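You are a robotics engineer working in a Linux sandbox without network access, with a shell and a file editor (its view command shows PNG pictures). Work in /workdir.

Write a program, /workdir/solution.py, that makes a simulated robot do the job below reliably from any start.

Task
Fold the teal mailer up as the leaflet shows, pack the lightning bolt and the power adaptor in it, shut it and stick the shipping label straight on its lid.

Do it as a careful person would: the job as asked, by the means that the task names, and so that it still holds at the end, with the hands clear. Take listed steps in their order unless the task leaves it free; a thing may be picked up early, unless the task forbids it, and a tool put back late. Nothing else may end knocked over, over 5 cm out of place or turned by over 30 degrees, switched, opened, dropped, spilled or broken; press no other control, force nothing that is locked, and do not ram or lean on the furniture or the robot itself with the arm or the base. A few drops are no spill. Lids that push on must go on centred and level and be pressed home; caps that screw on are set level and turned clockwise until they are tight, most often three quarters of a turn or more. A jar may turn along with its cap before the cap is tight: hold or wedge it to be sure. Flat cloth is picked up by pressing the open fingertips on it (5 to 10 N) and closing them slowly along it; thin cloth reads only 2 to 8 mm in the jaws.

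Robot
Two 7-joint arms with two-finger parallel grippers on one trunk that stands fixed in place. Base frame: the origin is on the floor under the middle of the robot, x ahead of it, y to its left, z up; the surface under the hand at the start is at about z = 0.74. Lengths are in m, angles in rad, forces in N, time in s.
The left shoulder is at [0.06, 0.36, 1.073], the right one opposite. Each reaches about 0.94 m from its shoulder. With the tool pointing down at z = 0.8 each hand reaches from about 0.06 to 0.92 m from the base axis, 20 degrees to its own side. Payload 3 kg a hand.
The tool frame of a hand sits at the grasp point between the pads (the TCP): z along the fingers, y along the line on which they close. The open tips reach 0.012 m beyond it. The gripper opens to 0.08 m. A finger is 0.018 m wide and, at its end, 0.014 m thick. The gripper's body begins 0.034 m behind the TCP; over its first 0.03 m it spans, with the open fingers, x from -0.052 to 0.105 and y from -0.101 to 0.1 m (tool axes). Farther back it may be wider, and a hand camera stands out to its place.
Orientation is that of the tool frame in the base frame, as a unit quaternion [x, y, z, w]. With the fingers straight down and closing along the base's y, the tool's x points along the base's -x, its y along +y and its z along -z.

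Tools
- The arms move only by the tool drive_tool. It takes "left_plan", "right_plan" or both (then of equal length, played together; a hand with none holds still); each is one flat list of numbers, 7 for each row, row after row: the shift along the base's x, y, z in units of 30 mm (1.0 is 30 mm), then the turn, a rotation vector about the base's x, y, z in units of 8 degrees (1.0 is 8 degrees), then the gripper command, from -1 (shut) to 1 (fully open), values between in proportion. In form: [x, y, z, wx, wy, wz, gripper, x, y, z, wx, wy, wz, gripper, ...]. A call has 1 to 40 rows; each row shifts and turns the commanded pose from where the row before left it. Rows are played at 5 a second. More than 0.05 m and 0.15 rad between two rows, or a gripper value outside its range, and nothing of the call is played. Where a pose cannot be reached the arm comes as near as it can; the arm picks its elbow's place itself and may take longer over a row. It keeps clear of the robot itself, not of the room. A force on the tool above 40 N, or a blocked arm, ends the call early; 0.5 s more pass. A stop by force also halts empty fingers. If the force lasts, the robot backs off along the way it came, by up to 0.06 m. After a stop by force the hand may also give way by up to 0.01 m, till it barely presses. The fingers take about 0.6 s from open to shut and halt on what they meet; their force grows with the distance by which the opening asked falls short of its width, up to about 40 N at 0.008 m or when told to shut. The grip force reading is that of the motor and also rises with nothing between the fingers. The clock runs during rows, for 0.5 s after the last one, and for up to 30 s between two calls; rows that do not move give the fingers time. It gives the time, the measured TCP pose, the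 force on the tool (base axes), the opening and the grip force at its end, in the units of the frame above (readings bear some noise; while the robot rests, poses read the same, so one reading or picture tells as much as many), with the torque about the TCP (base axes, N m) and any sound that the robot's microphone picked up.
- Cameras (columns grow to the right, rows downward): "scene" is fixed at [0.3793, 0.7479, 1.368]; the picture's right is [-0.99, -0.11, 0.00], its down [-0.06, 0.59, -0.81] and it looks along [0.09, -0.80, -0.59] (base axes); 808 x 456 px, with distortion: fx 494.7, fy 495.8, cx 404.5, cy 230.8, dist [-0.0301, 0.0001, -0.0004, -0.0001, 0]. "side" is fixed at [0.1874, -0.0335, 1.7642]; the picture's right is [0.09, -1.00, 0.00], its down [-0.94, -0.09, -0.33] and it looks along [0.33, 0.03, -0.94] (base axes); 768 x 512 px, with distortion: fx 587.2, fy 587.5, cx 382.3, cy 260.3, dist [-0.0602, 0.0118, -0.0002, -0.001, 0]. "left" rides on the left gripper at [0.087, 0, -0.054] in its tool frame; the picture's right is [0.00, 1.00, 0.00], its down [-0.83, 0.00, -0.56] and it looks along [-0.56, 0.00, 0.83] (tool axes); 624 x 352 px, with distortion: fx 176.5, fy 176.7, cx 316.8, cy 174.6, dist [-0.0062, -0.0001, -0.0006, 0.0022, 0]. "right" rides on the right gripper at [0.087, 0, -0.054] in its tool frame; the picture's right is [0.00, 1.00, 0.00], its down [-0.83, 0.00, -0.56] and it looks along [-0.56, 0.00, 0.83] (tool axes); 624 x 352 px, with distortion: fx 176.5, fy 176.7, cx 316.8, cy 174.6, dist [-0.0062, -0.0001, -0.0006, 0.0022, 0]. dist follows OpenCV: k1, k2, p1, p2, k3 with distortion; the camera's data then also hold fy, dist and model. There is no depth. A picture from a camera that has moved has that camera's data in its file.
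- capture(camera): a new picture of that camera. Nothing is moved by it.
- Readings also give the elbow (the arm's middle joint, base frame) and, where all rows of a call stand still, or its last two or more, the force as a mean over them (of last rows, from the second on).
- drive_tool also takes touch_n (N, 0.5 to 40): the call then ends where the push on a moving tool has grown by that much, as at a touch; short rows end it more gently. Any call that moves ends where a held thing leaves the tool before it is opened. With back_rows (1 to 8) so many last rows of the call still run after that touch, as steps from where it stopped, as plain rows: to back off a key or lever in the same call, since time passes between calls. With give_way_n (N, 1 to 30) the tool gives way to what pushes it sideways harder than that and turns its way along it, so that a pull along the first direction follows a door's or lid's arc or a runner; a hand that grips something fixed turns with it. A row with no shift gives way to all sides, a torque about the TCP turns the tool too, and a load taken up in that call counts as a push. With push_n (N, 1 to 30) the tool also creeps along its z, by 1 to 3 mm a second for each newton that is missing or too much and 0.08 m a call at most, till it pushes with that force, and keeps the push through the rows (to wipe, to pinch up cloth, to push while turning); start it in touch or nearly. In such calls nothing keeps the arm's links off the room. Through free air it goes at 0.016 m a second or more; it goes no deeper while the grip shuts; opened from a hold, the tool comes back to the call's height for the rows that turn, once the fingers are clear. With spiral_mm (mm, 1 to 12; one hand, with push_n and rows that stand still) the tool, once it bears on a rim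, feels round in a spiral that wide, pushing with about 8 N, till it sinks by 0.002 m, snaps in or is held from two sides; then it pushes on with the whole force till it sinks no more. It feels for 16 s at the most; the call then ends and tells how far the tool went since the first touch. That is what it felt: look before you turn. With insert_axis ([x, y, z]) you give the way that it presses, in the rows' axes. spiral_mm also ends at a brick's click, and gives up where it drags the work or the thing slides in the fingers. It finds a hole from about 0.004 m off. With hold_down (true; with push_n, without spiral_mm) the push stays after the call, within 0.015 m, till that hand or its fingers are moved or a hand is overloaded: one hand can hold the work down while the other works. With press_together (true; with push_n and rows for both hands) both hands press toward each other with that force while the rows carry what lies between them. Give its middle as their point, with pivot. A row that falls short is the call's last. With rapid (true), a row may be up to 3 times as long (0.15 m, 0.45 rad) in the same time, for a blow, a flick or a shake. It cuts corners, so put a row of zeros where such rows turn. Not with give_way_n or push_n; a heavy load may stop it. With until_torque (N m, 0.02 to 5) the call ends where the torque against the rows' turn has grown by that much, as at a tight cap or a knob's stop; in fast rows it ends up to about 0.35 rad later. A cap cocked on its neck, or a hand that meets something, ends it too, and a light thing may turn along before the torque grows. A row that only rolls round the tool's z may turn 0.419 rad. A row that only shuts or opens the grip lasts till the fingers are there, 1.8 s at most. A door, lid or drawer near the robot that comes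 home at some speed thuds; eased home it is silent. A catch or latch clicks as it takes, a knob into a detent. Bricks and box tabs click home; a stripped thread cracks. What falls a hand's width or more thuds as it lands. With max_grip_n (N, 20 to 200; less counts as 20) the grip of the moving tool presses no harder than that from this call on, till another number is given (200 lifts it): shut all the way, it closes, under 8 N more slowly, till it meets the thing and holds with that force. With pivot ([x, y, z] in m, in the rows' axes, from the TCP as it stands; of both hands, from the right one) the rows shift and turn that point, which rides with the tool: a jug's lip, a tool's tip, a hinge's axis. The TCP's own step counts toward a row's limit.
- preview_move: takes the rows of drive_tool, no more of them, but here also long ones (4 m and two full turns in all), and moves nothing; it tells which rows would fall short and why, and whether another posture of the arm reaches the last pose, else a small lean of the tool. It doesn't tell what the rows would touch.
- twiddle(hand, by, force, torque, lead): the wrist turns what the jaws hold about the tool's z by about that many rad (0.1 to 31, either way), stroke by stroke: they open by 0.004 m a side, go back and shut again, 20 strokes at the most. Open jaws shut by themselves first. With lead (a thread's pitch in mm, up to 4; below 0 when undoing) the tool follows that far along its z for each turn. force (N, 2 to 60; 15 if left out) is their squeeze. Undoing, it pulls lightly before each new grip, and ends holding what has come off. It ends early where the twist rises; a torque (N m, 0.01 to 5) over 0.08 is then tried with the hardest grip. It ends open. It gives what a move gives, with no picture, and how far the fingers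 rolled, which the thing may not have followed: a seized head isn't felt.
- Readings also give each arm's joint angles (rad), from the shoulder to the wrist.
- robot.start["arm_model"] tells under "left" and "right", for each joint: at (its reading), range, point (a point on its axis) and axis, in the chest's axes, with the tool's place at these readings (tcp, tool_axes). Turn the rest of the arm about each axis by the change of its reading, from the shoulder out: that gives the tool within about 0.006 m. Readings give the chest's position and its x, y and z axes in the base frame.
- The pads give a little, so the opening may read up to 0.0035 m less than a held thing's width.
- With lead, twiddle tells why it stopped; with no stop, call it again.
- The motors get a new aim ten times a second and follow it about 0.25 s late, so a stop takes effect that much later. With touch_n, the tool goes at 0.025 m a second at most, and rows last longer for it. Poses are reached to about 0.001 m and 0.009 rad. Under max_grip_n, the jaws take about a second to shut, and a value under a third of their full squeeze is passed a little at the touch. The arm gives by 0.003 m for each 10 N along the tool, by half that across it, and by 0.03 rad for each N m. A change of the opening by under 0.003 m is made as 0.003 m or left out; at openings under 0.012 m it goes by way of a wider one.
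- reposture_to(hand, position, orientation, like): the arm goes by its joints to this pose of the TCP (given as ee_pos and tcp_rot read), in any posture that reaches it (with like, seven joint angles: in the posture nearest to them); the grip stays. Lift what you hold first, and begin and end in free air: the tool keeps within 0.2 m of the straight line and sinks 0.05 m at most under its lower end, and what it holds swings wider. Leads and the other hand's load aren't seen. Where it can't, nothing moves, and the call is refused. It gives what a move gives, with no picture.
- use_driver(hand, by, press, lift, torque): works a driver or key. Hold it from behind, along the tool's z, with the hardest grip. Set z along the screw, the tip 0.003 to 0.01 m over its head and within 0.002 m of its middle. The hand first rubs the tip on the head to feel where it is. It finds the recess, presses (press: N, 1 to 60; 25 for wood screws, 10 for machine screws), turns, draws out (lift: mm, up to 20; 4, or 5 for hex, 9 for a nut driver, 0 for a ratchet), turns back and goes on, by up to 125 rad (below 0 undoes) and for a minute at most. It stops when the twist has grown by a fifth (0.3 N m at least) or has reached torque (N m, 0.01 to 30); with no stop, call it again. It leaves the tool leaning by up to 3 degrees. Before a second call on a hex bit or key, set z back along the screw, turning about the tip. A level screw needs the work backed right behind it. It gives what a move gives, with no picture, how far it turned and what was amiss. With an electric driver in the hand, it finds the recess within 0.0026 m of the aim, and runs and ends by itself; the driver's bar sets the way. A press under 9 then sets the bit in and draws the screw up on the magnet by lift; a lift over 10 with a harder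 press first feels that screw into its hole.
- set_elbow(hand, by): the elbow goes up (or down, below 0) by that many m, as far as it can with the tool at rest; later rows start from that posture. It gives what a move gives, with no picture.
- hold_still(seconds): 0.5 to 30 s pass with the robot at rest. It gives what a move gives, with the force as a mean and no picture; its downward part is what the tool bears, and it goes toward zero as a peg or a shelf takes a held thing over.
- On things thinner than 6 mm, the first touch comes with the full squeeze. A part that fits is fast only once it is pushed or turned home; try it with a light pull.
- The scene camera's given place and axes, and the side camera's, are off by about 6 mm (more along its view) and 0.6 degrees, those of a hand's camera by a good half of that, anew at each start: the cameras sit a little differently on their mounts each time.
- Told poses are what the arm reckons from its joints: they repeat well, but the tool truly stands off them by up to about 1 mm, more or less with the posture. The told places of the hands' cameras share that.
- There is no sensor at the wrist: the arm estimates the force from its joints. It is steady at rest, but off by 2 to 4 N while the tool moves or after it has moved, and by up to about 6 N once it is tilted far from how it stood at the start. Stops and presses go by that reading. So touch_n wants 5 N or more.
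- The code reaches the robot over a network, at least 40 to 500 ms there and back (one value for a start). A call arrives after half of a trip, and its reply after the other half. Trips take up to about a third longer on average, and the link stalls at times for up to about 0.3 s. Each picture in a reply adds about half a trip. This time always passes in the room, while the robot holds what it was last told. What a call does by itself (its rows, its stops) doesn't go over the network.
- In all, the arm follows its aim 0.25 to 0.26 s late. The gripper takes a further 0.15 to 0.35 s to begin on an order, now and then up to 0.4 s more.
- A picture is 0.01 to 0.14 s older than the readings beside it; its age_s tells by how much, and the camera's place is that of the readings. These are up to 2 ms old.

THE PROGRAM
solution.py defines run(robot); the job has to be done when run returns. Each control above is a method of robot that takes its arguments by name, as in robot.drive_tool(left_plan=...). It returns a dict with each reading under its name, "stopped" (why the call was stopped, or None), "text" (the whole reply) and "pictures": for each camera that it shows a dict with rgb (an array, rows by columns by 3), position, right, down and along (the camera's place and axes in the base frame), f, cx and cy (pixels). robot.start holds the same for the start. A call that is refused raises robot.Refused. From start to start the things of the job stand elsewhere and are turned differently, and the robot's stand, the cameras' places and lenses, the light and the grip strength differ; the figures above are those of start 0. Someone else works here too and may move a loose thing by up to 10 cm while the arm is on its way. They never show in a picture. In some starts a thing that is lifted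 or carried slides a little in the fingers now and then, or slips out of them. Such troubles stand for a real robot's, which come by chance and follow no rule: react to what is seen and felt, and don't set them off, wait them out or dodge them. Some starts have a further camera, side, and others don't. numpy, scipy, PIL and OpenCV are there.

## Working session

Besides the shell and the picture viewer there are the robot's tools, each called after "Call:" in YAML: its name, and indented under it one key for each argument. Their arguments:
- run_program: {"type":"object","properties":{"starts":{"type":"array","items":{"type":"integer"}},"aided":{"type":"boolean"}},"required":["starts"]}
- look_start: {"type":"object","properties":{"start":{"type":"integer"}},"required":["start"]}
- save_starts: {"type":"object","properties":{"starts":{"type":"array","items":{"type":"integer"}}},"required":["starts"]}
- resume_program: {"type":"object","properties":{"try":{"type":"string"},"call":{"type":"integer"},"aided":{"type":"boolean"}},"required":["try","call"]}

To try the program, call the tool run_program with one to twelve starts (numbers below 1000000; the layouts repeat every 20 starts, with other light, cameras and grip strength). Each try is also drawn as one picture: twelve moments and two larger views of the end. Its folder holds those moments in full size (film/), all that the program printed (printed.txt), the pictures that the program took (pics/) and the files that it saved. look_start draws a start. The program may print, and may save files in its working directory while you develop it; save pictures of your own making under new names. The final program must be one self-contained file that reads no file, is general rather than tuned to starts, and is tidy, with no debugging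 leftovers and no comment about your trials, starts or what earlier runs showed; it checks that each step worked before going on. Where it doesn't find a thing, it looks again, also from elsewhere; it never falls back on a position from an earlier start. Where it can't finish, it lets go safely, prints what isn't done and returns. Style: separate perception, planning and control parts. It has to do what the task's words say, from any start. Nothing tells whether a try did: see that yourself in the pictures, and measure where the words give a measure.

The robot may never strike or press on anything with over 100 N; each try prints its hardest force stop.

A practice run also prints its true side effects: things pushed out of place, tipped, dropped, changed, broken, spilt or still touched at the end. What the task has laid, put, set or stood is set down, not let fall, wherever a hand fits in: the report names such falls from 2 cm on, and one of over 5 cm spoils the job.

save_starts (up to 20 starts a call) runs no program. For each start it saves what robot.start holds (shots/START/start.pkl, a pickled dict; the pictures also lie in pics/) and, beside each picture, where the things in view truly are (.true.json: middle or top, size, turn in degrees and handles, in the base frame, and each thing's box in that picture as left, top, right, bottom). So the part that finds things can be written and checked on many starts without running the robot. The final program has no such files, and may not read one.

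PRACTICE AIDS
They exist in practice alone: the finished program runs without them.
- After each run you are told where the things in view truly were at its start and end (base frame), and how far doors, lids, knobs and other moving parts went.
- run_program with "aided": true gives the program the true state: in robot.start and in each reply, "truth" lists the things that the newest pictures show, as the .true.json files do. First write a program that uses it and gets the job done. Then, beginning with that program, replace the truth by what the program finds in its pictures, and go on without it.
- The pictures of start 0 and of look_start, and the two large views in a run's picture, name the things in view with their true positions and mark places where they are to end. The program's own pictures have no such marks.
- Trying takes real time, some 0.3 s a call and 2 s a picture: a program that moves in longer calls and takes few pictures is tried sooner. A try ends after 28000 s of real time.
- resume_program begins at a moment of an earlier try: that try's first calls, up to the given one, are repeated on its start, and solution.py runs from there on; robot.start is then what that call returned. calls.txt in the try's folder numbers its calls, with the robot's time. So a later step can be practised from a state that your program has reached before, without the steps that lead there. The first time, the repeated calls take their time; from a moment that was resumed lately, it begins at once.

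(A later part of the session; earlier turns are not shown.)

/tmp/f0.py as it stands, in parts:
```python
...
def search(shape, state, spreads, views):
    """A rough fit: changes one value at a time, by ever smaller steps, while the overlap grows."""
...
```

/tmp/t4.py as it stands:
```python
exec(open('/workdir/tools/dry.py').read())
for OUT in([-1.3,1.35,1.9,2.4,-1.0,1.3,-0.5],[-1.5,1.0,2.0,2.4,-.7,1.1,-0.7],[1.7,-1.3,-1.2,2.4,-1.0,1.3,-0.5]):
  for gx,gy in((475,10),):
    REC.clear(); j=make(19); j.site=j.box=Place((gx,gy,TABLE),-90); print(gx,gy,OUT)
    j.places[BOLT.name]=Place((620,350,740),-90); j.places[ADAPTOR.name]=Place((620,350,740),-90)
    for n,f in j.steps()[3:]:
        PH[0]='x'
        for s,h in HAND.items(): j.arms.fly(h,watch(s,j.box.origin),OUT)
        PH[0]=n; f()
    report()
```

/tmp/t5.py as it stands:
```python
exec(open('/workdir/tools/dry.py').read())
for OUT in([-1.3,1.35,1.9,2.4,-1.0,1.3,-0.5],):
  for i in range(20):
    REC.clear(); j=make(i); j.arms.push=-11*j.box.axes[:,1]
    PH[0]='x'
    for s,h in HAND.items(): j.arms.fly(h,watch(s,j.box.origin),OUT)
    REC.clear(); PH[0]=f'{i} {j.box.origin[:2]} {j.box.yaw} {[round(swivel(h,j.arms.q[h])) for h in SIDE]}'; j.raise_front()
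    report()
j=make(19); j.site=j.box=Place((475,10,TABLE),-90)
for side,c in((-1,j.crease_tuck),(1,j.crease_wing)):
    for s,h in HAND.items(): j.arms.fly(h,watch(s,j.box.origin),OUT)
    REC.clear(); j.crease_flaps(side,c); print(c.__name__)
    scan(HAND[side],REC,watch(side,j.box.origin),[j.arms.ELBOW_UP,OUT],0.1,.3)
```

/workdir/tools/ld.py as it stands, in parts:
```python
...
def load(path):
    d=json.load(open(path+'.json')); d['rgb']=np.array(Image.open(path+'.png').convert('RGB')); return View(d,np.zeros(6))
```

```bash
cd /workdir; cat src/geo.py src/see.py
```

```text
"""Folds the teal mailer, packs the lightning bolt and the power adaptor in it, shuts it and labels it.

The parts: geometry, the things' measures, perception, planning, and control of the arms and of the job."""

import re
from collections import namedtuple
from contextlib import contextmanager

import cv2
import numpy as np
from scipy.ndimage import map_coordinates
from scipy.spatial.transform import Rotation

# ======================================================================================
# Geometry. Lengths are in mm and angles in degrees; only the Arms class speaks metres.
# ======================================================================================

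TIP = 12.2          # fingertips, beyond the TCP
HALF_FINGER = 8.7   # half a finger's width
FINGER = 14.0       # a finger's thickness at its end
UP = np.array([0.0, 0.0, 1.0])
HAND = {1: "right", -1: "left"}
SIDE = {"right": 1, "left": -1}
MIDDLE_HEADING = {"left": 125.0, "right": -125.0}   # the middle of each wrist's roll

Pose = namedtuple("Pose", "pos rot width")


def sin(angle):
    return np.sin(np.radians(angle))


def cos(angle):
    return np.cos(np.radians(angle))


def wrap(angle, middle=0.0):
    return (angle - middle + 180.0) % 360.0 - 180.0 + middle


def toward(heading, amount=1.0):
    return np.array([cos(heading), sin(heading)]) * amount


def spin(vector):
    """The rotation matrix of a rotation vector given in degrees."""
    return cv2.Rodrigues(np.radians(np.asarray(vector, float)))[0]


def attitude(heading, lean=(0.0, 0.0)):
    """The tool pointing down with its camera toward `heading`, then its wrist leant toward +x and +y."""
    upright = np.array([[cos(heading), sin(heading), 0], [sin(heading), -cos(heading), 0], [0, 0, -1]])
    return spin([-lean[1], lean[0], 0]) @ upright


def heading_and_lean(rot):
    """The inverse of attitude()."""
    wrist = -rot[:, 2]
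    flat = np.hypot(wrist[0], wrist[1])
    lean = wrist[:2] / max(flat, 1e-9) * np.degrees(np.arctan2(flat, wrist[2]))
    upright = spin([lean[1], -lean[0], 0]) @ rot
    return np.degrees(np.arctan2(upright[1, 0], upright[0, 0])), lean


def corner(heading, lean, direction, width=0.0):
    """The corner of the fingertips (tool axes) that stands out farthest in a direction."""
    signs = np.sign(np.round(np.asarray(direction, float) @ attitude(heading, lean), 6))
    return np.array([signs[0] * HALF_FINGER, signs[1] * (width / 2 + FINGER), TIP])


class Place:
    """A frame on the table. With side -1 its x is mirrored, so that one plan serves either hand."""

    def __init__(self, origin, yaw, side=1, pitch=0.0, roll=0.0):
        self.origin = np.array(origin, float)
        self.yaw, self.side, self.pitch, self.roll = float(yaw), side, pitch, roll
        self.axes = Rotation.from_euler("ZXY", [yaw, pitch, roll], degrees=True).as_matrix() @ np.diag([side, 1.0, 1.0])

    def mirrored(self, side):
        return Place(self.origin, self.yaw, side, self.pitch, self.roll)

    def point(self, local):
        return self.origin + np.asarray(local, float) @ self.axes.T

    def local(self, point):
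        return (np.asarray(point, float) - self.origin) @ self.axes

    def pose(self, point, heading, lean=(0.0, 0.0), width=0.0, tip=(0.0, 0.0, TIP)):
        """The pose that puts the tool's point `tip` (tool axes) at `point`."""
        rot = attitude(heading, lean)
        pos = np.asarray(point, float) - rot @ np.asarray(tip, float)
        return Pose(self.point(pos), self.axes @ rot @ np.diag([1.0, self.side, 1.0]), width)


def shifted(pose, by, width=None):
    return Pose(pose.pos + np.asarray(by, float), pose.rot, pose.width if width is None else width)


def opened(pose, width):
    return pose._replace(width=width)


def backed(pose, by):
    """A pose drawn back along its tool."""
    return shifted(pose, -by * pose.rot[:, 2])


def raised(pose, height):
    """A pose lifted to at least a height."""
    return shifted(pose, max(0.0, height - pose.pos[2]) * UP)


def between(hand, start, end, step, turn):
    """Poses from start to end, rolling the wrist the way that its range allows."""
    (h0, lean0), (h1, lean1) = heading_and_lean(start.rot), heading_and_lean(end.rot)
    h0, h1 = wrap(h0, MIDDLE_HEADING[hand]), wrap(h1, MIDDLE_HEADING[hand])
    if abs(wrap(h1 - h0)) < 20:
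        h1 = h0 + wrap(h1 - h0)
    angle = np.hypot(h1 - h0, np.linalg.norm(lean1 - lean0))
    count = max(1, int(np.ceil(max(np.linalg.norm(end.pos - start.pos) / step, angle / turn) - 1e-6)))
    return [Pose(start.pos + (end.pos - start.pos) * t,
                 attitude(h0 + (h1 - h0) * t, lean0 + (lean1 - lean0) * t),
                 start.width + (end.width - start.width) * t)
            for t in np.arange(1, count + 1) / count]


def stepped(hand, path, step, turn):
    """A path cut into short steps. A number in the path sets the step length from there on."""
    poses = [path[0]]
    for item in path[1:]:
        if isinstance(item, Pose):
            poses += between(hand, poses[-1], item, step, turn)
        else:
            step = item
    return poses


# ======================================================================================
# Perception: models of the things are fitted to the outlines in the hands' pictures.
# A thing's state is a dict of x, y, z, yaw, pitch and roll, and for the mailer its creases.
# ======================================================================================

WOOD = np.array([170.0, 140.0, 102.0])   # every picture is balanced so that the table has this colour
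ON_TABLE = {"x": 30.0, "y": 30.0, "yaw": 10.0}   # how far a thing on the table may be off a guess


def excess(a, b):
    return (a - b) / (a + b + 20)


# For each colour, the test that its pixels pass and a level that falls at its edges.
COLOURS = {
    "teal": lambda r, g, b: (excess(g, r) > 0.12, g - r),
    "yellow": lambda r, g, b: ((excess(g, b) > 0.33) & (excess(g, r) > -0.14), g - 1.5 * b),
    "grey": lambda r, g, b: ((abs(r - b) < 0.08 * (r + b) + 14) & (abs(g - r) < 0.06 * (g + r) + 9), -g),
    "white": lambda r, g, b: ((b > 165) & (r > 165), b),
    "wood": lambda r, g, b: ((abs(excess(r, g) - 0.09) < 0.05) & (abs(excess(r, b) - 0.24) < 0.08) & (r > 70), r - b),
}


def place_of(state):
    return Place((state["x"], state["y"], state["z"]), state["yaw"], 1, state.get("pitch", 0.0), state.get("roll", 0.0))


def state_of(place):
    return dict(zip("xyz", place.origin), yaw=place.yaw, pitch=place.pitch, roll=place.roll)


def signed_area(polygon):
    x, y = np.asarray(polygon, float).T[:2]
    return (x @ np.roll(y, -1) - y @ np.roll(x, -1)) / 2


def level_face(outline, z):
    """An outline at a height, anticlockwise from above."""
    face = np.array([(x, y, z) for x, y in outline], float)
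    return face if signed_area(face) > 0 else face[::-1]


def prism(outline, low, high):
    top, foot = level_face(outline, high), level_face(outline, low)
    return [top] + [np.array([top[i], top[i - 1], foot[i - 1], foot[i]]) for i in range(len(top))]


def rectangle(x0, x1, y0, y1):
    return [(x0, y0), (x1, y0), (x1, y1), (x0, y1)]


class Shape:
    """Faces of one colour, each anticlockwise from outside. A mailer's faces ride on its panels."""

    def __init__(self, colour, faces, panels=None):
        self.colour, self.faces, self.panels = colour, faces, panels
        self.rings = np.split(np.arange(sum(map(len, faces))), np.cumsum([len(face) for face in faces])[:-1])

    def corners(self, state):
        faces = self.faces
        if self.panels:
            placed = fold(state)
            faces = [face @ placed[name][0].T + placed[name][1] for name, face in zip(self.panels, faces)]
        return place_of(state).point(np.vstack(faces))


def bolt_faces():
    """Two zigzags of tube, each the other turned half round."""
    faces, line = [], np.array([(-55.0, -6.0), (0.5, 19.5), (4.0, 6.2), (50.0, 12.6)])
    for a, b in [*zip(line, line[1:]), *zip(-line, -line[1:])]:
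        across = np.array([a[1] - b[1], b[0] - a[0]]) * 2.8 / np.linalg.norm(b - a)
        faces += prism([a - across, b - across, b + across, a + across], 5.0, 16.0)
    return faces


SHAPES = {
    MAILER: Shape("teal", [level_face(panel.outline, z)[::way] for z, way in ((CARD, 1), (0, -1)) for panel in PANELS.values()],
                  2 * list(PANELS)),
    BOLT.name: Shape("yellow", bolt_faces()),
    ADAPTOR.name: Shape("grey", prism(both_ways([(30, -18.8), (32.7, -16), (32.7, 16), (30, 18.8)]), 1.3, 20.7)),
    LABEL: Shape("white", [level_face(rectangle(-30, 30, -45, 45), 0.0)]),
    "feeder": Shape("grey", prism(rectangle(*FEEDER[0]), -FEEDER_HEIGHT, 0.0)),
}


class View:
    """One picture. `mount` is how far its camera sits off its told place: a shift and a turn in its own axes."""

    def __init__(self, picture, mount):
        self.mount = mount
        self.position = np.array(picture["position"]) * 1000
        self.axes = np.array([picture["right"], picture["down"], picture["along"]])
        self.focal = np.array([picture["f"], picture.get("fy", picture["f"])])
        self.centre = np.array([picture["cx"], picture["cy"]])
        self.distortion = np.array(picture.get("dist", [0.0] * 5), float)
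        rgb = np.asarray(picture["rgb"], np.float32)
        r, g, b = rgb.transpose(2, 0, 1)
        wood = (r > 90) & (0.72 * r < g) & (g < 0.92 * r) & (0.48 * r < b) & (b < 0.72 * r)
        self.rgb = rgb * (WOOD / np.median(rgb[wood], axis=0)).astype(np.float32) if wood.sum() > 2000 else rgb
        self.size = np.array(r.shape[::-1])
        self.layers = {}

    def layer(self, colour):
        """The pixels of a colour, with specks and print closed, and its level."""
        if colour not in self.layers:
            mask, level = COLOURS[colour](*self.rgb.transpose(2, 0, 1))
            mask = cv2.morphologyEx(mask.astype(np.float32), cv2.MORPH_CLOSE, np.ones((3, 3)))
            if colour == "grey":   # teal and wood blend to thin lines of it
                mask = cv2.morphologyEx(mask, cv2.MORPH_OPEN, np.ones((3, 3)))
            self.layers[colour] = mask, level
        return self.layers[colour]

    def mounted(self):
        return self.position + self.mount[:3] @ self.axes, spin(self.mount[3:]) @ self.axes

    def project(self, points):
        position, axes = self.mounted()
        seen = (points - position) @ axes.T
        x, y = (seen[:, :2] / np.maximum(seen[:, 2:], 5.0)).T
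        k1, k2, p1, p2, k3 = self.distortion
        r = x * x + y * y
        near = np.minimum(r, 6.0)
        swell, fade = 1 + near * (k1 + near * (k2 + near * k3)), near / np.maximum(r, 1e-9)
        bent = np.c_[x * swell + fade * (2 * p1 * x * y + p2 * (r + 2 * x * x)),
                     y * swell + fade * (p1 * (r + 2 * y * y) + 2 * p2 * x * y)]
        return bent * self.focal + self.centre

    def ground(self, pixels, z):
        """Where the rays through pixels meet the level z; far off for those that never do."""
        position, axes = self.mounted()
        flat = cv2.undistortPoints(((pixels - self.centre) / self.focal)[:, None], np.eye(3), self.distortion)[:, 0]
        rays = np.c_[flat, np.ones(len(flat))] @ axes
        return position + rays * ((z - position[2]) / np.minimum(rays[:, 2:], -1e-3))

    def shows(self, colour, points):
        return sample(self.layer(colour)[0], self.project(points)) > 0.5

    def silhouette(self, shape, corners):
        """The pixels that a shape covers, and those of its faces that are turned to the camera."""
        pixels, cover = self.project(corners), np.zeros(self.size[::-1], np.uint8)
        rings = [ring for ring in shape.rings if signed_area(pixels[ring]) < 0]
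        for ring in rings:
            cv2.fillPoly(cover, [np.round(pixels[ring] * 16).astype(np.int32)], 1, shift=4)
        return cover, rings


def sample(image, pixels):
    """An image's values at an array of pixel positions; zero outside it."""
    return map_coordinates(image, np.moveaxis(pixels[..., ::-1], -1, 0), order=1)


class Outline:
    """Points along a shape's outline in one view, each with the nearest edge of its colour across that outline."""

    def __init__(self, view, shape, corners, reach):
        self.view = view
        cover, rings = view.silhouette(shape, corners)
        sides = np.array([(a, b) for ring in rings for a, b in zip(ring, np.roll(ring, -1))], int).reshape(-1, 2)
        pixels = view.project(corners)
        counts = np.clip(np.linalg.norm(pixels[sides[:, 0]] - pixels[sides[:, 1]], axis=1) / 3, 1, 30).astype(int)
        self.ends = np.repeat(sides, counts, axis=0)
        self.parts = np.array([(i + 0.5) / count for count in counts for i in range(count)])[:, None]
        points = self.points(corners)
        along = self.points(corners, 0.01) - points
        normals = np.c_[-along[:, 1], along[:, 0]] / (np.linalg.norm(along, axis=1, keepdims=True) + 1e-9)
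        cover = cover.astype(np.float32)
        keep = (sample(cover, points + 2.5 * normals) < 0.3) & (sample(cover, points - normals) > 0.5)
        keep &= ((points > 4) & (points < view.size - 5)).all(axis=1)
        self.ends, self.parts, self.normals, points = self.ends[keep], self.parts[keep], normals[keep], points[keep]

        steps = np.arange(-reach - 3, reach + 3.1, 0.5)
        mask, level = (sample(image, points[:, None] + steps[:, None] * self.normals[:, None]) for image in view.layer(shape.colour))
        leaving = (mask[:, 3:-9] - mask[:, 9:-3]) * (1 - 0.5 * (steps[6:-6] / reach) ** 2)
        window = leaving.argmax(axis=1)[:, None] + np.arange(1, 11)
        fall = np.maximum(np.take_along_axis(level[:, :-1] - level[:, 1:], window, axis=1), 0) ** 2 + 1e-6
        self.edges = points + self.normals * (((steps[window] + 0.25) * fall).sum(axis=1) / fall.sum(axis=1))[:, None]
        self.found = leaving.max(axis=1) > 0.3

    def points(self, corners, further=0.0):
        start, end = corners[self.ends[:, 0]], corners[self.ends[:, 1]]
        return self.view.project(start + (end - start) * (self.parts + further))

    def misses(self, corners):
        """How many pixels each point lies off its edge."""
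        return ((self.points(corners) - self.edges) * self.normals).sum(axis=1)[self.found]


def overlap(shape, state, views):
    """How many more of the pixels that a shape covers have its colour than have not."""
    corners = shape.corners(state)
    return sum((2 * view.layer(shape.colour)[0][view.silhouette(shape, corners)[0] > 0] - 1).sum() for view in views)


def search(shape, state, spreads, views):
    """A rough fit: changes one value at a time, by ever smaller steps, while the overlap grows."""
    best = overlap(shape, state, views)
    for scale in (1.0, 0.5, 0.25, 0.12):
        for _ in range(6):
            before = best
            for name, spread in spreads.items():
                for way in (scale, -scale):
                    trial = {**state, name: state.get(name, 0.0) + way * spread}
                    score = overlap(shape, trial, views)
                    if score > best:
                        best, state = score, trial
            if best == before:
                break
    return state


def refine(shape, state, spreads, views, mounts=()):
    """A fine fit to the edges, which also adjusts the given cameras' mounts.

    `spreads` tells which values are free and how far they may be off. The result's "support"
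    is the share of the outline that lies on an edge."""
    state = {**dict.fromkeys(spreads, 0.0), **state}
    knobs = [(state, name, spread, state[name]) for name, spread in spreads.items()]
    knobs += [(mount, i, spread, 0.0) for mount in mounts for i, spread in enumerate([3.0] * 3 + [0.3] * 3)]

    def misses():
        corners = shape.corners(state)
        return np.concatenate([outline.misses(corners) for outline in outlines])

    for reach, tolerance in ((8, 4.0), (5, 2.0), (3, 1.0), (3, 0.6), (3, 0.6)):
        outlines = [Outline(view, shape, shape.corners(state), reach) for view in views]
        miss, slopes = misses(), []
        for values, key, spread, _ in knobs:
            values[key] += 0.01 * spread
            slopes.append((misses() - miss) / 0.01)
            values[key] -= 0.01 * spread
        slopes, change = np.array(slopes).T, np.zeros(len(knobs))
        strayed = np.array([(values[key] - first) / spread for values, key, spread, first in knobs])
        for _ in range(4):
            weighted = slopes.T / (1 + ((miss + slopes @ change) / tolerance) ** 2) ** 2 * 0.3
            change = -np.linalg.solve(weighted @ slopes + np.eye(len(knobs)), weighted @ miss + strayed)
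        for (values, key, spread, _), amount in zip(knobs, change):
            values[key] += amount * spread
    state["support"] = (abs(misses()) < 1.2).sum() / max(20, sum(len(outline.found) for outline in outlines))
    return state


def best_fit(shape, guesses, spreads, views):
    """The best fit near any of the guessed states."""
    starts = [*guesses, *(search(shape, guess, spreads, views) for guess in guesses)]
    return max((refine(shape, start, spreads, views) for start in starts), key=lambda fit: overlap(shape, fit, views))


def discover(shape, state, views):
    """Looks for a thing at every patch of its colour and about its size that lies within the arms' reach."""
    def middle(mask):
        return view.ground(np.argwhere(mask)[::3, ::-1], state["z"])[:, :2].mean(axis=0)

    def centred(yaw):
        guess = {**state, "x": centre[0], "y": centre[1], "yaw": yaw}
        for _ in range(2):
            cover = view.silhouette(shape, shape.corners(guess))[0]
            if cover.any():
                guess.update(zip("xy", (guess["x"], guess["y"]) + centre - middle(cover)))
        return guess

    fits, tried = [{**state, "support": 0.0}], []
    for view in views:
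        _, labels, stats, _ = cv2.connectedComponentsWithStats(view.layer(shape.colour)[0].astype(np.uint8))
        for label in np.flatnonzero(stats[1:, cv2.CC_STAT_AREA] > 25) + 1:
            centre = middle(labels == label)
            if not (100 < centre[0] < 1000 and abs(centre[1]) < 750) or any(np.linalg.norm(centre - old) < 10 for old in tried):
                continue
            if 0.25 < stats[label, cv2.CC_STAT_AREA] / (1 + view.silhouette(shape, shape.corners(centred(0)))[0].sum()) < 2.5:
                tried.append(centre)
                turns = sorted(map(centred, range(-180, 180, 15)), key=lambda turn: -overlap(shape, turn, views))
                fits += [refine(shape, search(shape, turn, ON_TABLE, views), ON_TABLE, views) for turn in turns[:3]]
    return max(fits, key=lambda fit: fit["support"])


def toward_feeder(label, views):
    """The label's state, turned half round if need be so that its +y end lies on the feeder."""
    return max((label, {**label, "yaw": label["yaw"] + 180}), key=lambda state: overlap(SHAPES["feeder"], state, views))


def bare(points, views):
    """Which points of the table show nothing but table in some view."""
    return np.any([view.shows("wood", points) for view in views], axis=0)


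def table_edges(views):
    """The x of the table's near edge, and the y of its left end where that is seen against the floor."""
    def first_bare(start, end):
        points = np.linspace((*start, TABLE), (*end, TABLE), 300)
        return points[np.argmax(np.convolve(bare(points, views), np.ones(6), "valid"))]

    near = np.percentile([first_bare((100, y), (700, y))[0] for y in range(-400, 401, 40)], 25)
    left = np.median([first_bare((near + x, 800), (near + x, 200))[1] for x in range(20, 101, 10)])
    return float(near), float(left)


class Eyes:
    """The hands' cameras."""

    def __init__(self, robot):
        self.robot = robot
        self.mounts = {hand: np.zeros(6) for hand in SIDE}

    def views(self, *hands):
        self.robot.hold_still(seconds=0.5)
        return [View(self.robot.capture(camera=hand)["pictures"][hand], self.mounts[hand]) for hand in hands or SIDE]

    def calibrate(self, sheet, views):
        """Finds how the cameras sit on their mounts, from views of the flat sheet. Returns the sheet's state."""
        for mount in self.mounts.values():
            mount[:] = 0
        for _ in range(2):
            sheet = refine(SHAPES[MAILER], sheet, ON_TABLE, views, self.mounts.values())
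        return sheet
```

```bash
cd /workdir; ls runs | tail -30; cat p.sh; cat tools/res.py tools/resf.py; cat tools/ends.py; cat src/m1.py
```

```text
099_start306
099_start307
099_start308
099_start311
099_start316
099_start317
099_start319
100_start306
100_start316
101_start306
102_start306
102_start310
102_start313
102_start317
103_start213
103_start308
103_start313
103_start314
104_start400
104_start402
104_start405
104_start409
104_start410
104_start412
104_start413
104_start414
104_start415
104_start418
105_start414
106_start414
#!/bin/bash
# usage: p.sh run [from-regex] [to-regex] [width]
cd /workdir; d=$(ls -d runs/${1:-*} | tail -1); sed -n "/${2:-.}/,/${3:-zzzz}/p" $d/dbg.txt | sed -e "${J:-s/ J\[[^]]*\]//g}" -e 's/ EST  TRUE $//' -e 's/  */ /g' -e 's/(the readings are from after the stop)//' | cut -c1-${4:-170}
import sys,pickle,glob
d=glob.glob('/workdir/runs/'+sys.argv[1]+'*')[0]; S=[pickle.loads(s) for s in pickle.load(open(d+'/fits.pkl','rb'))[1]]
s=[s for s in S if sys.argv[2] in s[1]][0]; open('/workdir/src/m1.py','w').write(f'RESUME={s!r}; COUNT={sys.argv[3] if len(sys.argv)>3 else 99}\n'); print(d.split('/')[-1],'call',s[0],s[1])
# usage: resf.py RUN  -> mounts of a final-build run, written to src/m1.py
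exec(open('/workdir/tools/ld.py').read())
import glob
d=glob.glob('/workdir/runs/'+sys.argv[1]+'*')[0]
fs=[f[:-4] for f in sorted(glob.glob(d+'/pics/*.png')) if '/000_' not in f][:6]
class R: pass
eyes=Eyes(None); V=[]
for f in fs:
    v=load(f); v.mount=eyes.mounts[f.split('_')[-1]]; V.append(v)
s=discover(SHAPES[MAILER],{'z':TABLE},V[:2]); s=eyes.calibrate(s,V)
print(s['support'])
open('/workdir/src/m1.py','w').write(f'MOUNTS={ {h:m.round(3).tolist() for h,m in eyes.mounts.items()} }\n')
import sys,glob,re
from PIL import Image,ImageDraw
ds=sorted(glob.glob('/workdir/runs/'+sys.argv[1]+'*')); W,H=300,300
S=Image.new('RGB',(W*5,H*((2*len(ds)+4)//5) if len(sys.argv)>2 else H*((len(ds)+4)//5)))
for i,d in enumerate(ds):
    p=sorted(glob.glob(d+'/pics/*_right.png'),key=lambda p:int(re.search(r'(\d+)_right',p)[1]))[-1]
    im=Image.open(p).convert('RGB').crop((262,70,362,170)).resize((W,H),Image.LANCZOS); ImageDraw.Draw(im).text((4,4),d.split('/')[-1],fill=(255,255,0)); S.paste(im,(i%5*W,i//5*H))
S.save('/workdir/view/ends.png')
RESUME=None; COUNT=99
```

```bash
cd /workdir; cat runs/104_start414/printed.txt | head -30; ls runs/104_start414 runs/105_start414 runs/106_start414; cat runs/106_start414/printed.txt | head; cat src/t5.py; cat src/t4.py; awk 'NR>=255 && NR<=330' runs/104_start414/calls.txt | cut -c1-140
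```

```text
Trouble in looking: the teal mailer is nowhere to be seen
Trouble in looking: the teal mailer is nowhere to be seen
Not done: packing the power adaptor; creasing the tuck flap; creasing the left wing; creasing the right wing; squaring the wings; shutting the lid; laying the label on; pressing the label on.
runs/104_start414:
calls.txt
film
film.png
pics
printed.txt
solution.py

runs/105_start414:
calls.txt
film
film.png
pics
printed.txt
solution.py

runs/106_start414:
calls.txt
film
film.png
pics
printed.txt
solution.py
start [ 66.3 -75.6  50.5] 90.0 [0.658, 0.202, 0.751] 0.0
up [174.6 -59.9 122.4] 89.83791869503706 [0.658, 0.202, 0.751] 0.0
step [204.7 125.8 103.2] 108.33017772827831 [0.658, 0.202, 0.751] 0.0
step [179.6 125.9  53.1] 108.16014572805344 [0.684, 0.117, 0.751] -1.0
step [155.3 125.9  53.2] 108.33017772827831 [0.684, 0.117, 0.751] -1.0
step [152.6 111.5  52.9] 108.33017772827831 [0.684, 0.117, 0.751] -1.0
step [159.8  92.6  51.6] 114.96368793193997 [0.684, 0.117, 0.751] -1.0
step [172.4  66.7  46.9] 144.89409008601896 [0.684, 0.117, 0.751] -1.0
step [172.6  46.8  42.5] 160.10291852030053 [0.684, 0.117, 0.751] -1.0
step [167.8  29.5  40.4] 172.45149416000888 [0.684, 0.117, 0.751] -1.0

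np.set_printoptions(precision=1, suppress=True, linewidth=250)
def run(robot):
    a=Arms.__new__(Arms); a.robot=robot; a.reply=robot.start; a.clicks=0
    a.told={h:a.measured(h) for h in SIDE}; a.told['left']=opened(a.told['left'],80); a.told['right']=opened(a.told['right'],0)
    def show(tag):
        T={}
        for c in ('scene','right'):
            T.update({t['name']:t for t in robot.capture(camera=c).get('truth',[])})
        p=a.measured('left'); m=T.get('power adaptor',{})
        print(tag,frame.local(p.pos),np.array(heading_and_lean(p.rot)[0]),m.get('centre'),m.get('yaw'))
    frame=Place((475,10,TABLE),-90,-1); out=frame.axes@(1,0,0)
    front=lambda angle: ear_push(frame,-1,angle,0,(0,0),HELD); back=lambda angle: back_ear_push(frame,angle,False)
    show('start')
    start = shifted(back(0), frame.axes @ (3, 14, 0))
    a.go('left',*map(front, range(130, 69, -20)), frame.pose((175, -60, 110), 0, width=80)); show('up')
    for p in (shifted(start, 50 * out + 50 * UP), shifted(start, 25 * out), start, *map(back, range(0, 151, 15))):
        a.move({'left':[p]},step=15); show('step')

def run(robot):
    job=Job(Spy(robot)); arms=job.arms; hand='right'
    try:
        job.mailer={'x':485.0,'y':6,'z':TABLE,'yaw':-90}; box=job.box
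        arms.told[hand]=corner_grasp(box,8,(0,0)); dbg(job,f'told {box.local(arms.told[hand].pos)}',hand)
        if OLD:
            keys = (163, -6, 68), (169, -2, 68), (175, 3, 80), (182, 6, 80)
            for key in keys:
                s=arms.move({hand:[lid_push(box,*key)]},step=2,turn=2,loose=True); dbg(job,f'{key} {s}',hand)
                if key[0]==169: robot.capture(camera='scene'); robot.capture(camera='left')
        else:
            arms.go(hand, lid_push(box, 163, -6, 68), lid_push(box, 167, -3, 68), step=2, turn=2, loose=True)
            dbg(job, 'in', hand)
            arms.grip(hand, 80)
            dbg(job, 'opened', hand)
            arms.go(hand, lid_push(box, 175, 3, 80), lid_push(box, 182, 6, 80), step=2, turn=2, loose=True)
            dbg(job, 'down', hand)
    except Exception: dbg(job,"CRASH "+traceback.format_exc()[-400:])
255 549.7 s drive_tool
256 551.3 s drive_tool
257 553.3 s drive_tool
258 554.4 s drive_tool
259 555.6 s hold_still
260 555.8 s capture
261 557.0 s drive_tool
262 558.2 s hold_still
263 558.4 s capture
264 559.6 s drive_tool
265 561.9 s drive_tool
266 563.9 s drive_tool
267 565.6 s drive_tool
268 568.2 s drive_tool
269 569.4 s hold_still
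270 569.6 s capture
271 572.7 s drive_tool
272 573.9 s hold_still
273 574.1 s capture
274 575.2 s drive_tool
275 576.7 s drive_tool
276 579.0 s drive_tool
277 580.5 s drive_tool
278 582.0 s drive_tool
279 583.4 s drive_tool
280 584.6 s hold_still
281 584.8 s capture
282 587.0 s drive_tool
283 590.3 s drive_tool
284 591.5 s hold_still
285 591.7 s capture
286 592.0 s capture
287 595.9 s drive_tool
288 597.0 s hold_still
289 597.2 s capture
290 597.5 s capture
291 599.6 s drive_tool
292 600.8 s hold_still
293 601.0 s capture
294 601.2 s capture
295 606.9 s drive_tool
296 608.5 s drive_tool
297 611.6 s drive_tool
298 612.7 s drive_tool
299 613.9 s hold_still
300 614.1 s capture
301 615.5 s drive_tool
302 616.6 s hold_still
303 616.8 s capture
304 618.5 s drive_tool
305 620.4 s drive_tool
306 621.9 s drive_tool
307 623.4 s drive_tool
308 625.6 s drive_tool
309 626.8 s hold_still
310 627.0 s capture
311 630.0 s drive_tool
312 631.2 s hold_still
313 631.4 s capture
314 632.4 s drive_tool
315 634.0 s drive_tool
316 635.4 s drive_tool
317 636.8 s drive_tool
318 638.3 s drive_tool
319 639.8 s drive_tool
320 641.0 s hold_still
321 641.2 s capture
322 644.4 s drive_tool
323 646.1 s drive_tool
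324 651.3 s reposture_to
325 652.5 s hold_still
326 652.7 s capture
327 653.0 s capture
328 656.9 s drive_tool
329 658.0 s hold_still
330 658.3 s capture
```

```bash
cd /workdir; python3 - <<'P'
import glob,re,collections,numpy as np
D=collections.defaultdict(list)
for f in sorted(glob.glob('runs/*/dbg.txt')):
    if int(f.split('/')[1][:3])<80: continue
    step=None
    for l in open(f):
        m=re.search(r'==== (.*) \d+:',l)
        if m: step=m[1]
        m=re.search(r'confirm:.* sup ([\d.]+).*?err\(([^)]*)\)',l)
        if m: D[step].append((float(m[1]),m[2],f.split('/')[1]))
for k,v in D.items():
    v.sort(); print(k,len(v),'median',v[len(v)//2][0],v[:4])
P
python3 - <<'P'
import glob,json
for s in range(20):
    fs=glob.glob(f'/workdir/shots/{s}/pics/*.true.json')+glob.glob(f'/workdir/shots/{s}/*.true.json')
    T={}
    for f in fs:
        j=json.load(open(f)); j=j if isinstance(j,list) else j.get('things',j)
        for t in j: T[t['name']]=t
    print(s,[(n[:8],[round(c*1000) for c in t['centre'][:2]]) for n,t in T.items() if 'centre' in t and any(k in n for k in('bolt','adaptor','label')) or n=='teal mailer'])
P
```

```text
raising the front wall 34 median 0.87 [(0.68, '0.1,-2.0,-0.0', '103_start313'), (0.77, '0.6,-0.1,0.1', '096_start213'), (0.79, '-1.4,-0.2,-0.1', '095_start214'), (0.82, '-2.2,0.5,-0.1', '103_start314')]
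raising the back wall 20 median 0.82 [(0.57, '1.1,2.2,-1.0', '080_start16'), (0.61, '5.5,1.7,0.7', '103_start213'), (0.62, '1.9,3.7,-1.4', '100_start316'), (0.69, '-0.3,0.1,0.0', '102_start310')]
standing the walls up 21 median 0.75 [(0.62, '0.6,1.1,-0.4', '103_start213'), (0.68, '0.4,0.3,0.0', '080_start13'), (0.68, '1.2,0.1,0.2', '102_start310'), (0.69, '-0.0,2.3,0.3', '080_start10')]
rolling the left side 19 median 0.62 [(0.56, '0.1,-1.3,0.4', '103_start314'), (0.57, '0.3,-1.0,0.3', '102_start310'), (0.59, '0.2,0.3,0.6', '103_start308'), (0.59, '0.6,1.7,0.6', '102_start313')]
rolling the right side 19 median 0.71 [(0.6, '-0.7,-2.2,0.1', '080_start12'), (0.62, '-0.5,-1.0,0.2', '080_start16'), (0.65, '0.2,-0.8,0.2', '103_start313'), (0.65, '0.5,-1.1,0.1', '080_start13')]
packing the lightning bolt 18 median 0.93 [(0.89, '-0.2,0.8,-0.2', '080_start18'), (0.9, '-0.6,0.6,-0.3', '080_start19'), (0.91, '-0.3,1.8,0.5', '080_start13'), (0.91, '-1.5,1.3,0.5', '080_start16')]
packing the power adaptor 17 median 0.93 [(0.88, '0.4,1.7,0.1', '080_start15'), (0.89, '-1.6,2.0,-0.2', '080_start14'), (0.9, '-1.7,0.4,-0.3', '080_start12'), (0.9, '1.9,1.5,-0.1', '102_start317')]
creasing the tuck flap 17 median 0.72 [(0.65, '2.7,2.9,0.1', '103_start213'), (0.66, '-0.9,0.4,0.6', '080_start5'), (0.68, '0.3,1.5,0.0', '103_start313'), (0.69, '-0.3,3.0,0.2', '080_start15')]
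creasing the left wing 17 median 0.69 [(0.63, '0.4,2.5,-0.3', '080_start15'), (0.65, '-0.1,1.3,-0.1', '102_start306'), (0.65, '-0.4,0.6,0.2', '080_start18'), (0.66, '-0.3,1.0,-0.5', '080_start5')]
creasing the right wing 18 median 0.7 [(0.58, '-0.5,-0.4,-0.8', '080_start19'), (0.59, '0.1,-2.3,0.5', '080_start5'), (0.63, '-1.3,-1.1,0.1', '103_start314'), (0.65, '1.1,-2.2,0.1', '103_start313')]
squaring the wings 17 median 0.69 [(0.58, '0.2,-0.0,0.8', '103_start314'), (0.59, '0.9,-0.2,0.5', '103_start313'), (0.62, '-1.1,-0.5,-0.5', '103_start308'), (0.63, '-0.4,-0.3,0.3', '080_start12')]
shutting the lid 18 median 0.84 [(0.76, '-0.9,-1.4,-0.5', '080_start12'), (0.78, '-0.7,-1.4,-0.4', '103_start314'), (0.79, '-0.8,-1.2,-0.5', '080_start18'), (0.79, '-0.8,0.0,-0.3', '080_start14')]
laying the label on 17 median 0.94 [(0.85, '0.3,-2.5,-0.1', '080_start13'), (0.91, '-0.2,0.7,0.2', '103_start308'), (0.91, '-2.6,-0.5,-0.3', '080_start16'), (0.92, '0.1,-3.1,-0.2', '102_start317')]
None 6 median 0.86 [(0.83, '-1.1,-0.1,-0.3', '093_start215'), (0.84, '-1.1,0.0,-0.3', '094_start215'), (0.84, '0.0,2.2,0.5', '088_start213'), (0.86, '0.2,2.1,0.5', '092_start213')]
sliding the sheet clear 2 median 0.83 [(0.82, '-1.4,0.6,-0.2', '097_start102'), (0.83, '-1.9,1.1,-0.3', '097_start102')]
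0 [('teal mai', [535, 75]), ('lightnin', [680, 281]), ('power ad', [425, 298]), ('shipping', [483, -340]), ('label fe', [518, -324])]
1 [('teal mai', [474, 33]), ('lightnin', [658, 397]), ('power ad', [483, 386]), ('shipping', [607, -252]), ('label fe', [641, -234])]
2 [('teal mai', [487, -149]), ('lightnin', [503, 276]), ('power ad', [320, 276]), ('shipping', [508, -395]), ('label fe', [546, -395])]
3 [('teal mai', [500, -37]), ('lightnin', [563, 415]), ('power ad', [621, 285]), ('shipping', [695, -324])]
4 [('teal mai', [519, 4]), ('lightnin', [448, 271]), ('power ad', [548, 219]), ('shipping', [689, -424]), ('label fe', [727, -420])]
5 [('teal mai', [540, -7]), ('lightnin', [521, 299]), ('power ad', [666, 254]), ('shipping', [763, -259]), ('label fe', [794, -282])]
6 [('teal mai', [457, -13]), ('lightnin', [744, 174]), ('power ad', [574, 371]), ('shipping', [643, -276]), ('label fe', [681, -279])]
7 [('teal mai', [513, 171]), ('lightnin', [641, 442]), ('power ad', [487, 374]), ('shipping', [555, -231])]
8 [('teal mai', [462, 110]), ('lightnin', [675, 304]), ('power ad', [378, 355]), ('shipping', [628, -293]), ('label fe', [661, -274])]
9 [('teal mai', [474, 78]), ('lightnin', [694, 335]), ('power ad', [455, 388]), ('shipping', [652, -192]), ('label fe', [689, -201])]
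10 [('teal mai', [324, 5]), ('lightnin', [310, 346]), ('power ad', [510, 253]), ('shipping', [478, -296]), ('label fe', [512, -311])]
11 [('teal mai', [566, 16]), ('lightnin', [692, 363]), ('power ad', [497, 277]), ('shipping', [604, -387]), ('label fe', [641, -379])]
12 [('teal mai', [636, -5]), ('lightnin', [575, 421]), ('power ad', [778, 179]), ('shipping', [658, -345])]
13 [('teal mai', [335, -46]), ('lightnin', [588, 245]), ('power ad', [417, 265]), ('shipping', [457, -395]), ('label fe', [492, -381])]
14 [('teal mai', [344, -38]), ('lightnin', [399, 246]), ('power ad', [559, 179]), ('shipping', [541, -337]), ('label fe', [576, -353])]
15 [('teal mai', [540, 119]), ('lightnin', [760, 286]), ('power ad', [825, 162]), ('shipping', [676, -284]), ('label fe', [713, -280])]
16 [('teal mai', [423, 2]), ('lightnin', [537, 267]), ('power ad', [549, 404]), ('shipping', [602, -355]), ('label fe', [637, -339])]
17 [('teal mai', [439, 71]), ('lightnin', [438, 399]), ('power ad', [325, 440]), ('shipping', [464, -241]), ('label fe', [497, -224])]
18 [('teal mai', [549, -8]), ('lightnin', [799, 331]), ('power ad', [525, 327]), ('shipping', [655, -295]), ('label fe', [692, -285])]
19 [('teal mai', [592, -34]), ('lightnin', [719, 385]), ('power ad', [450, 338]), ('shipping', [608, -345]), ('label fe', [646, -345])]
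```

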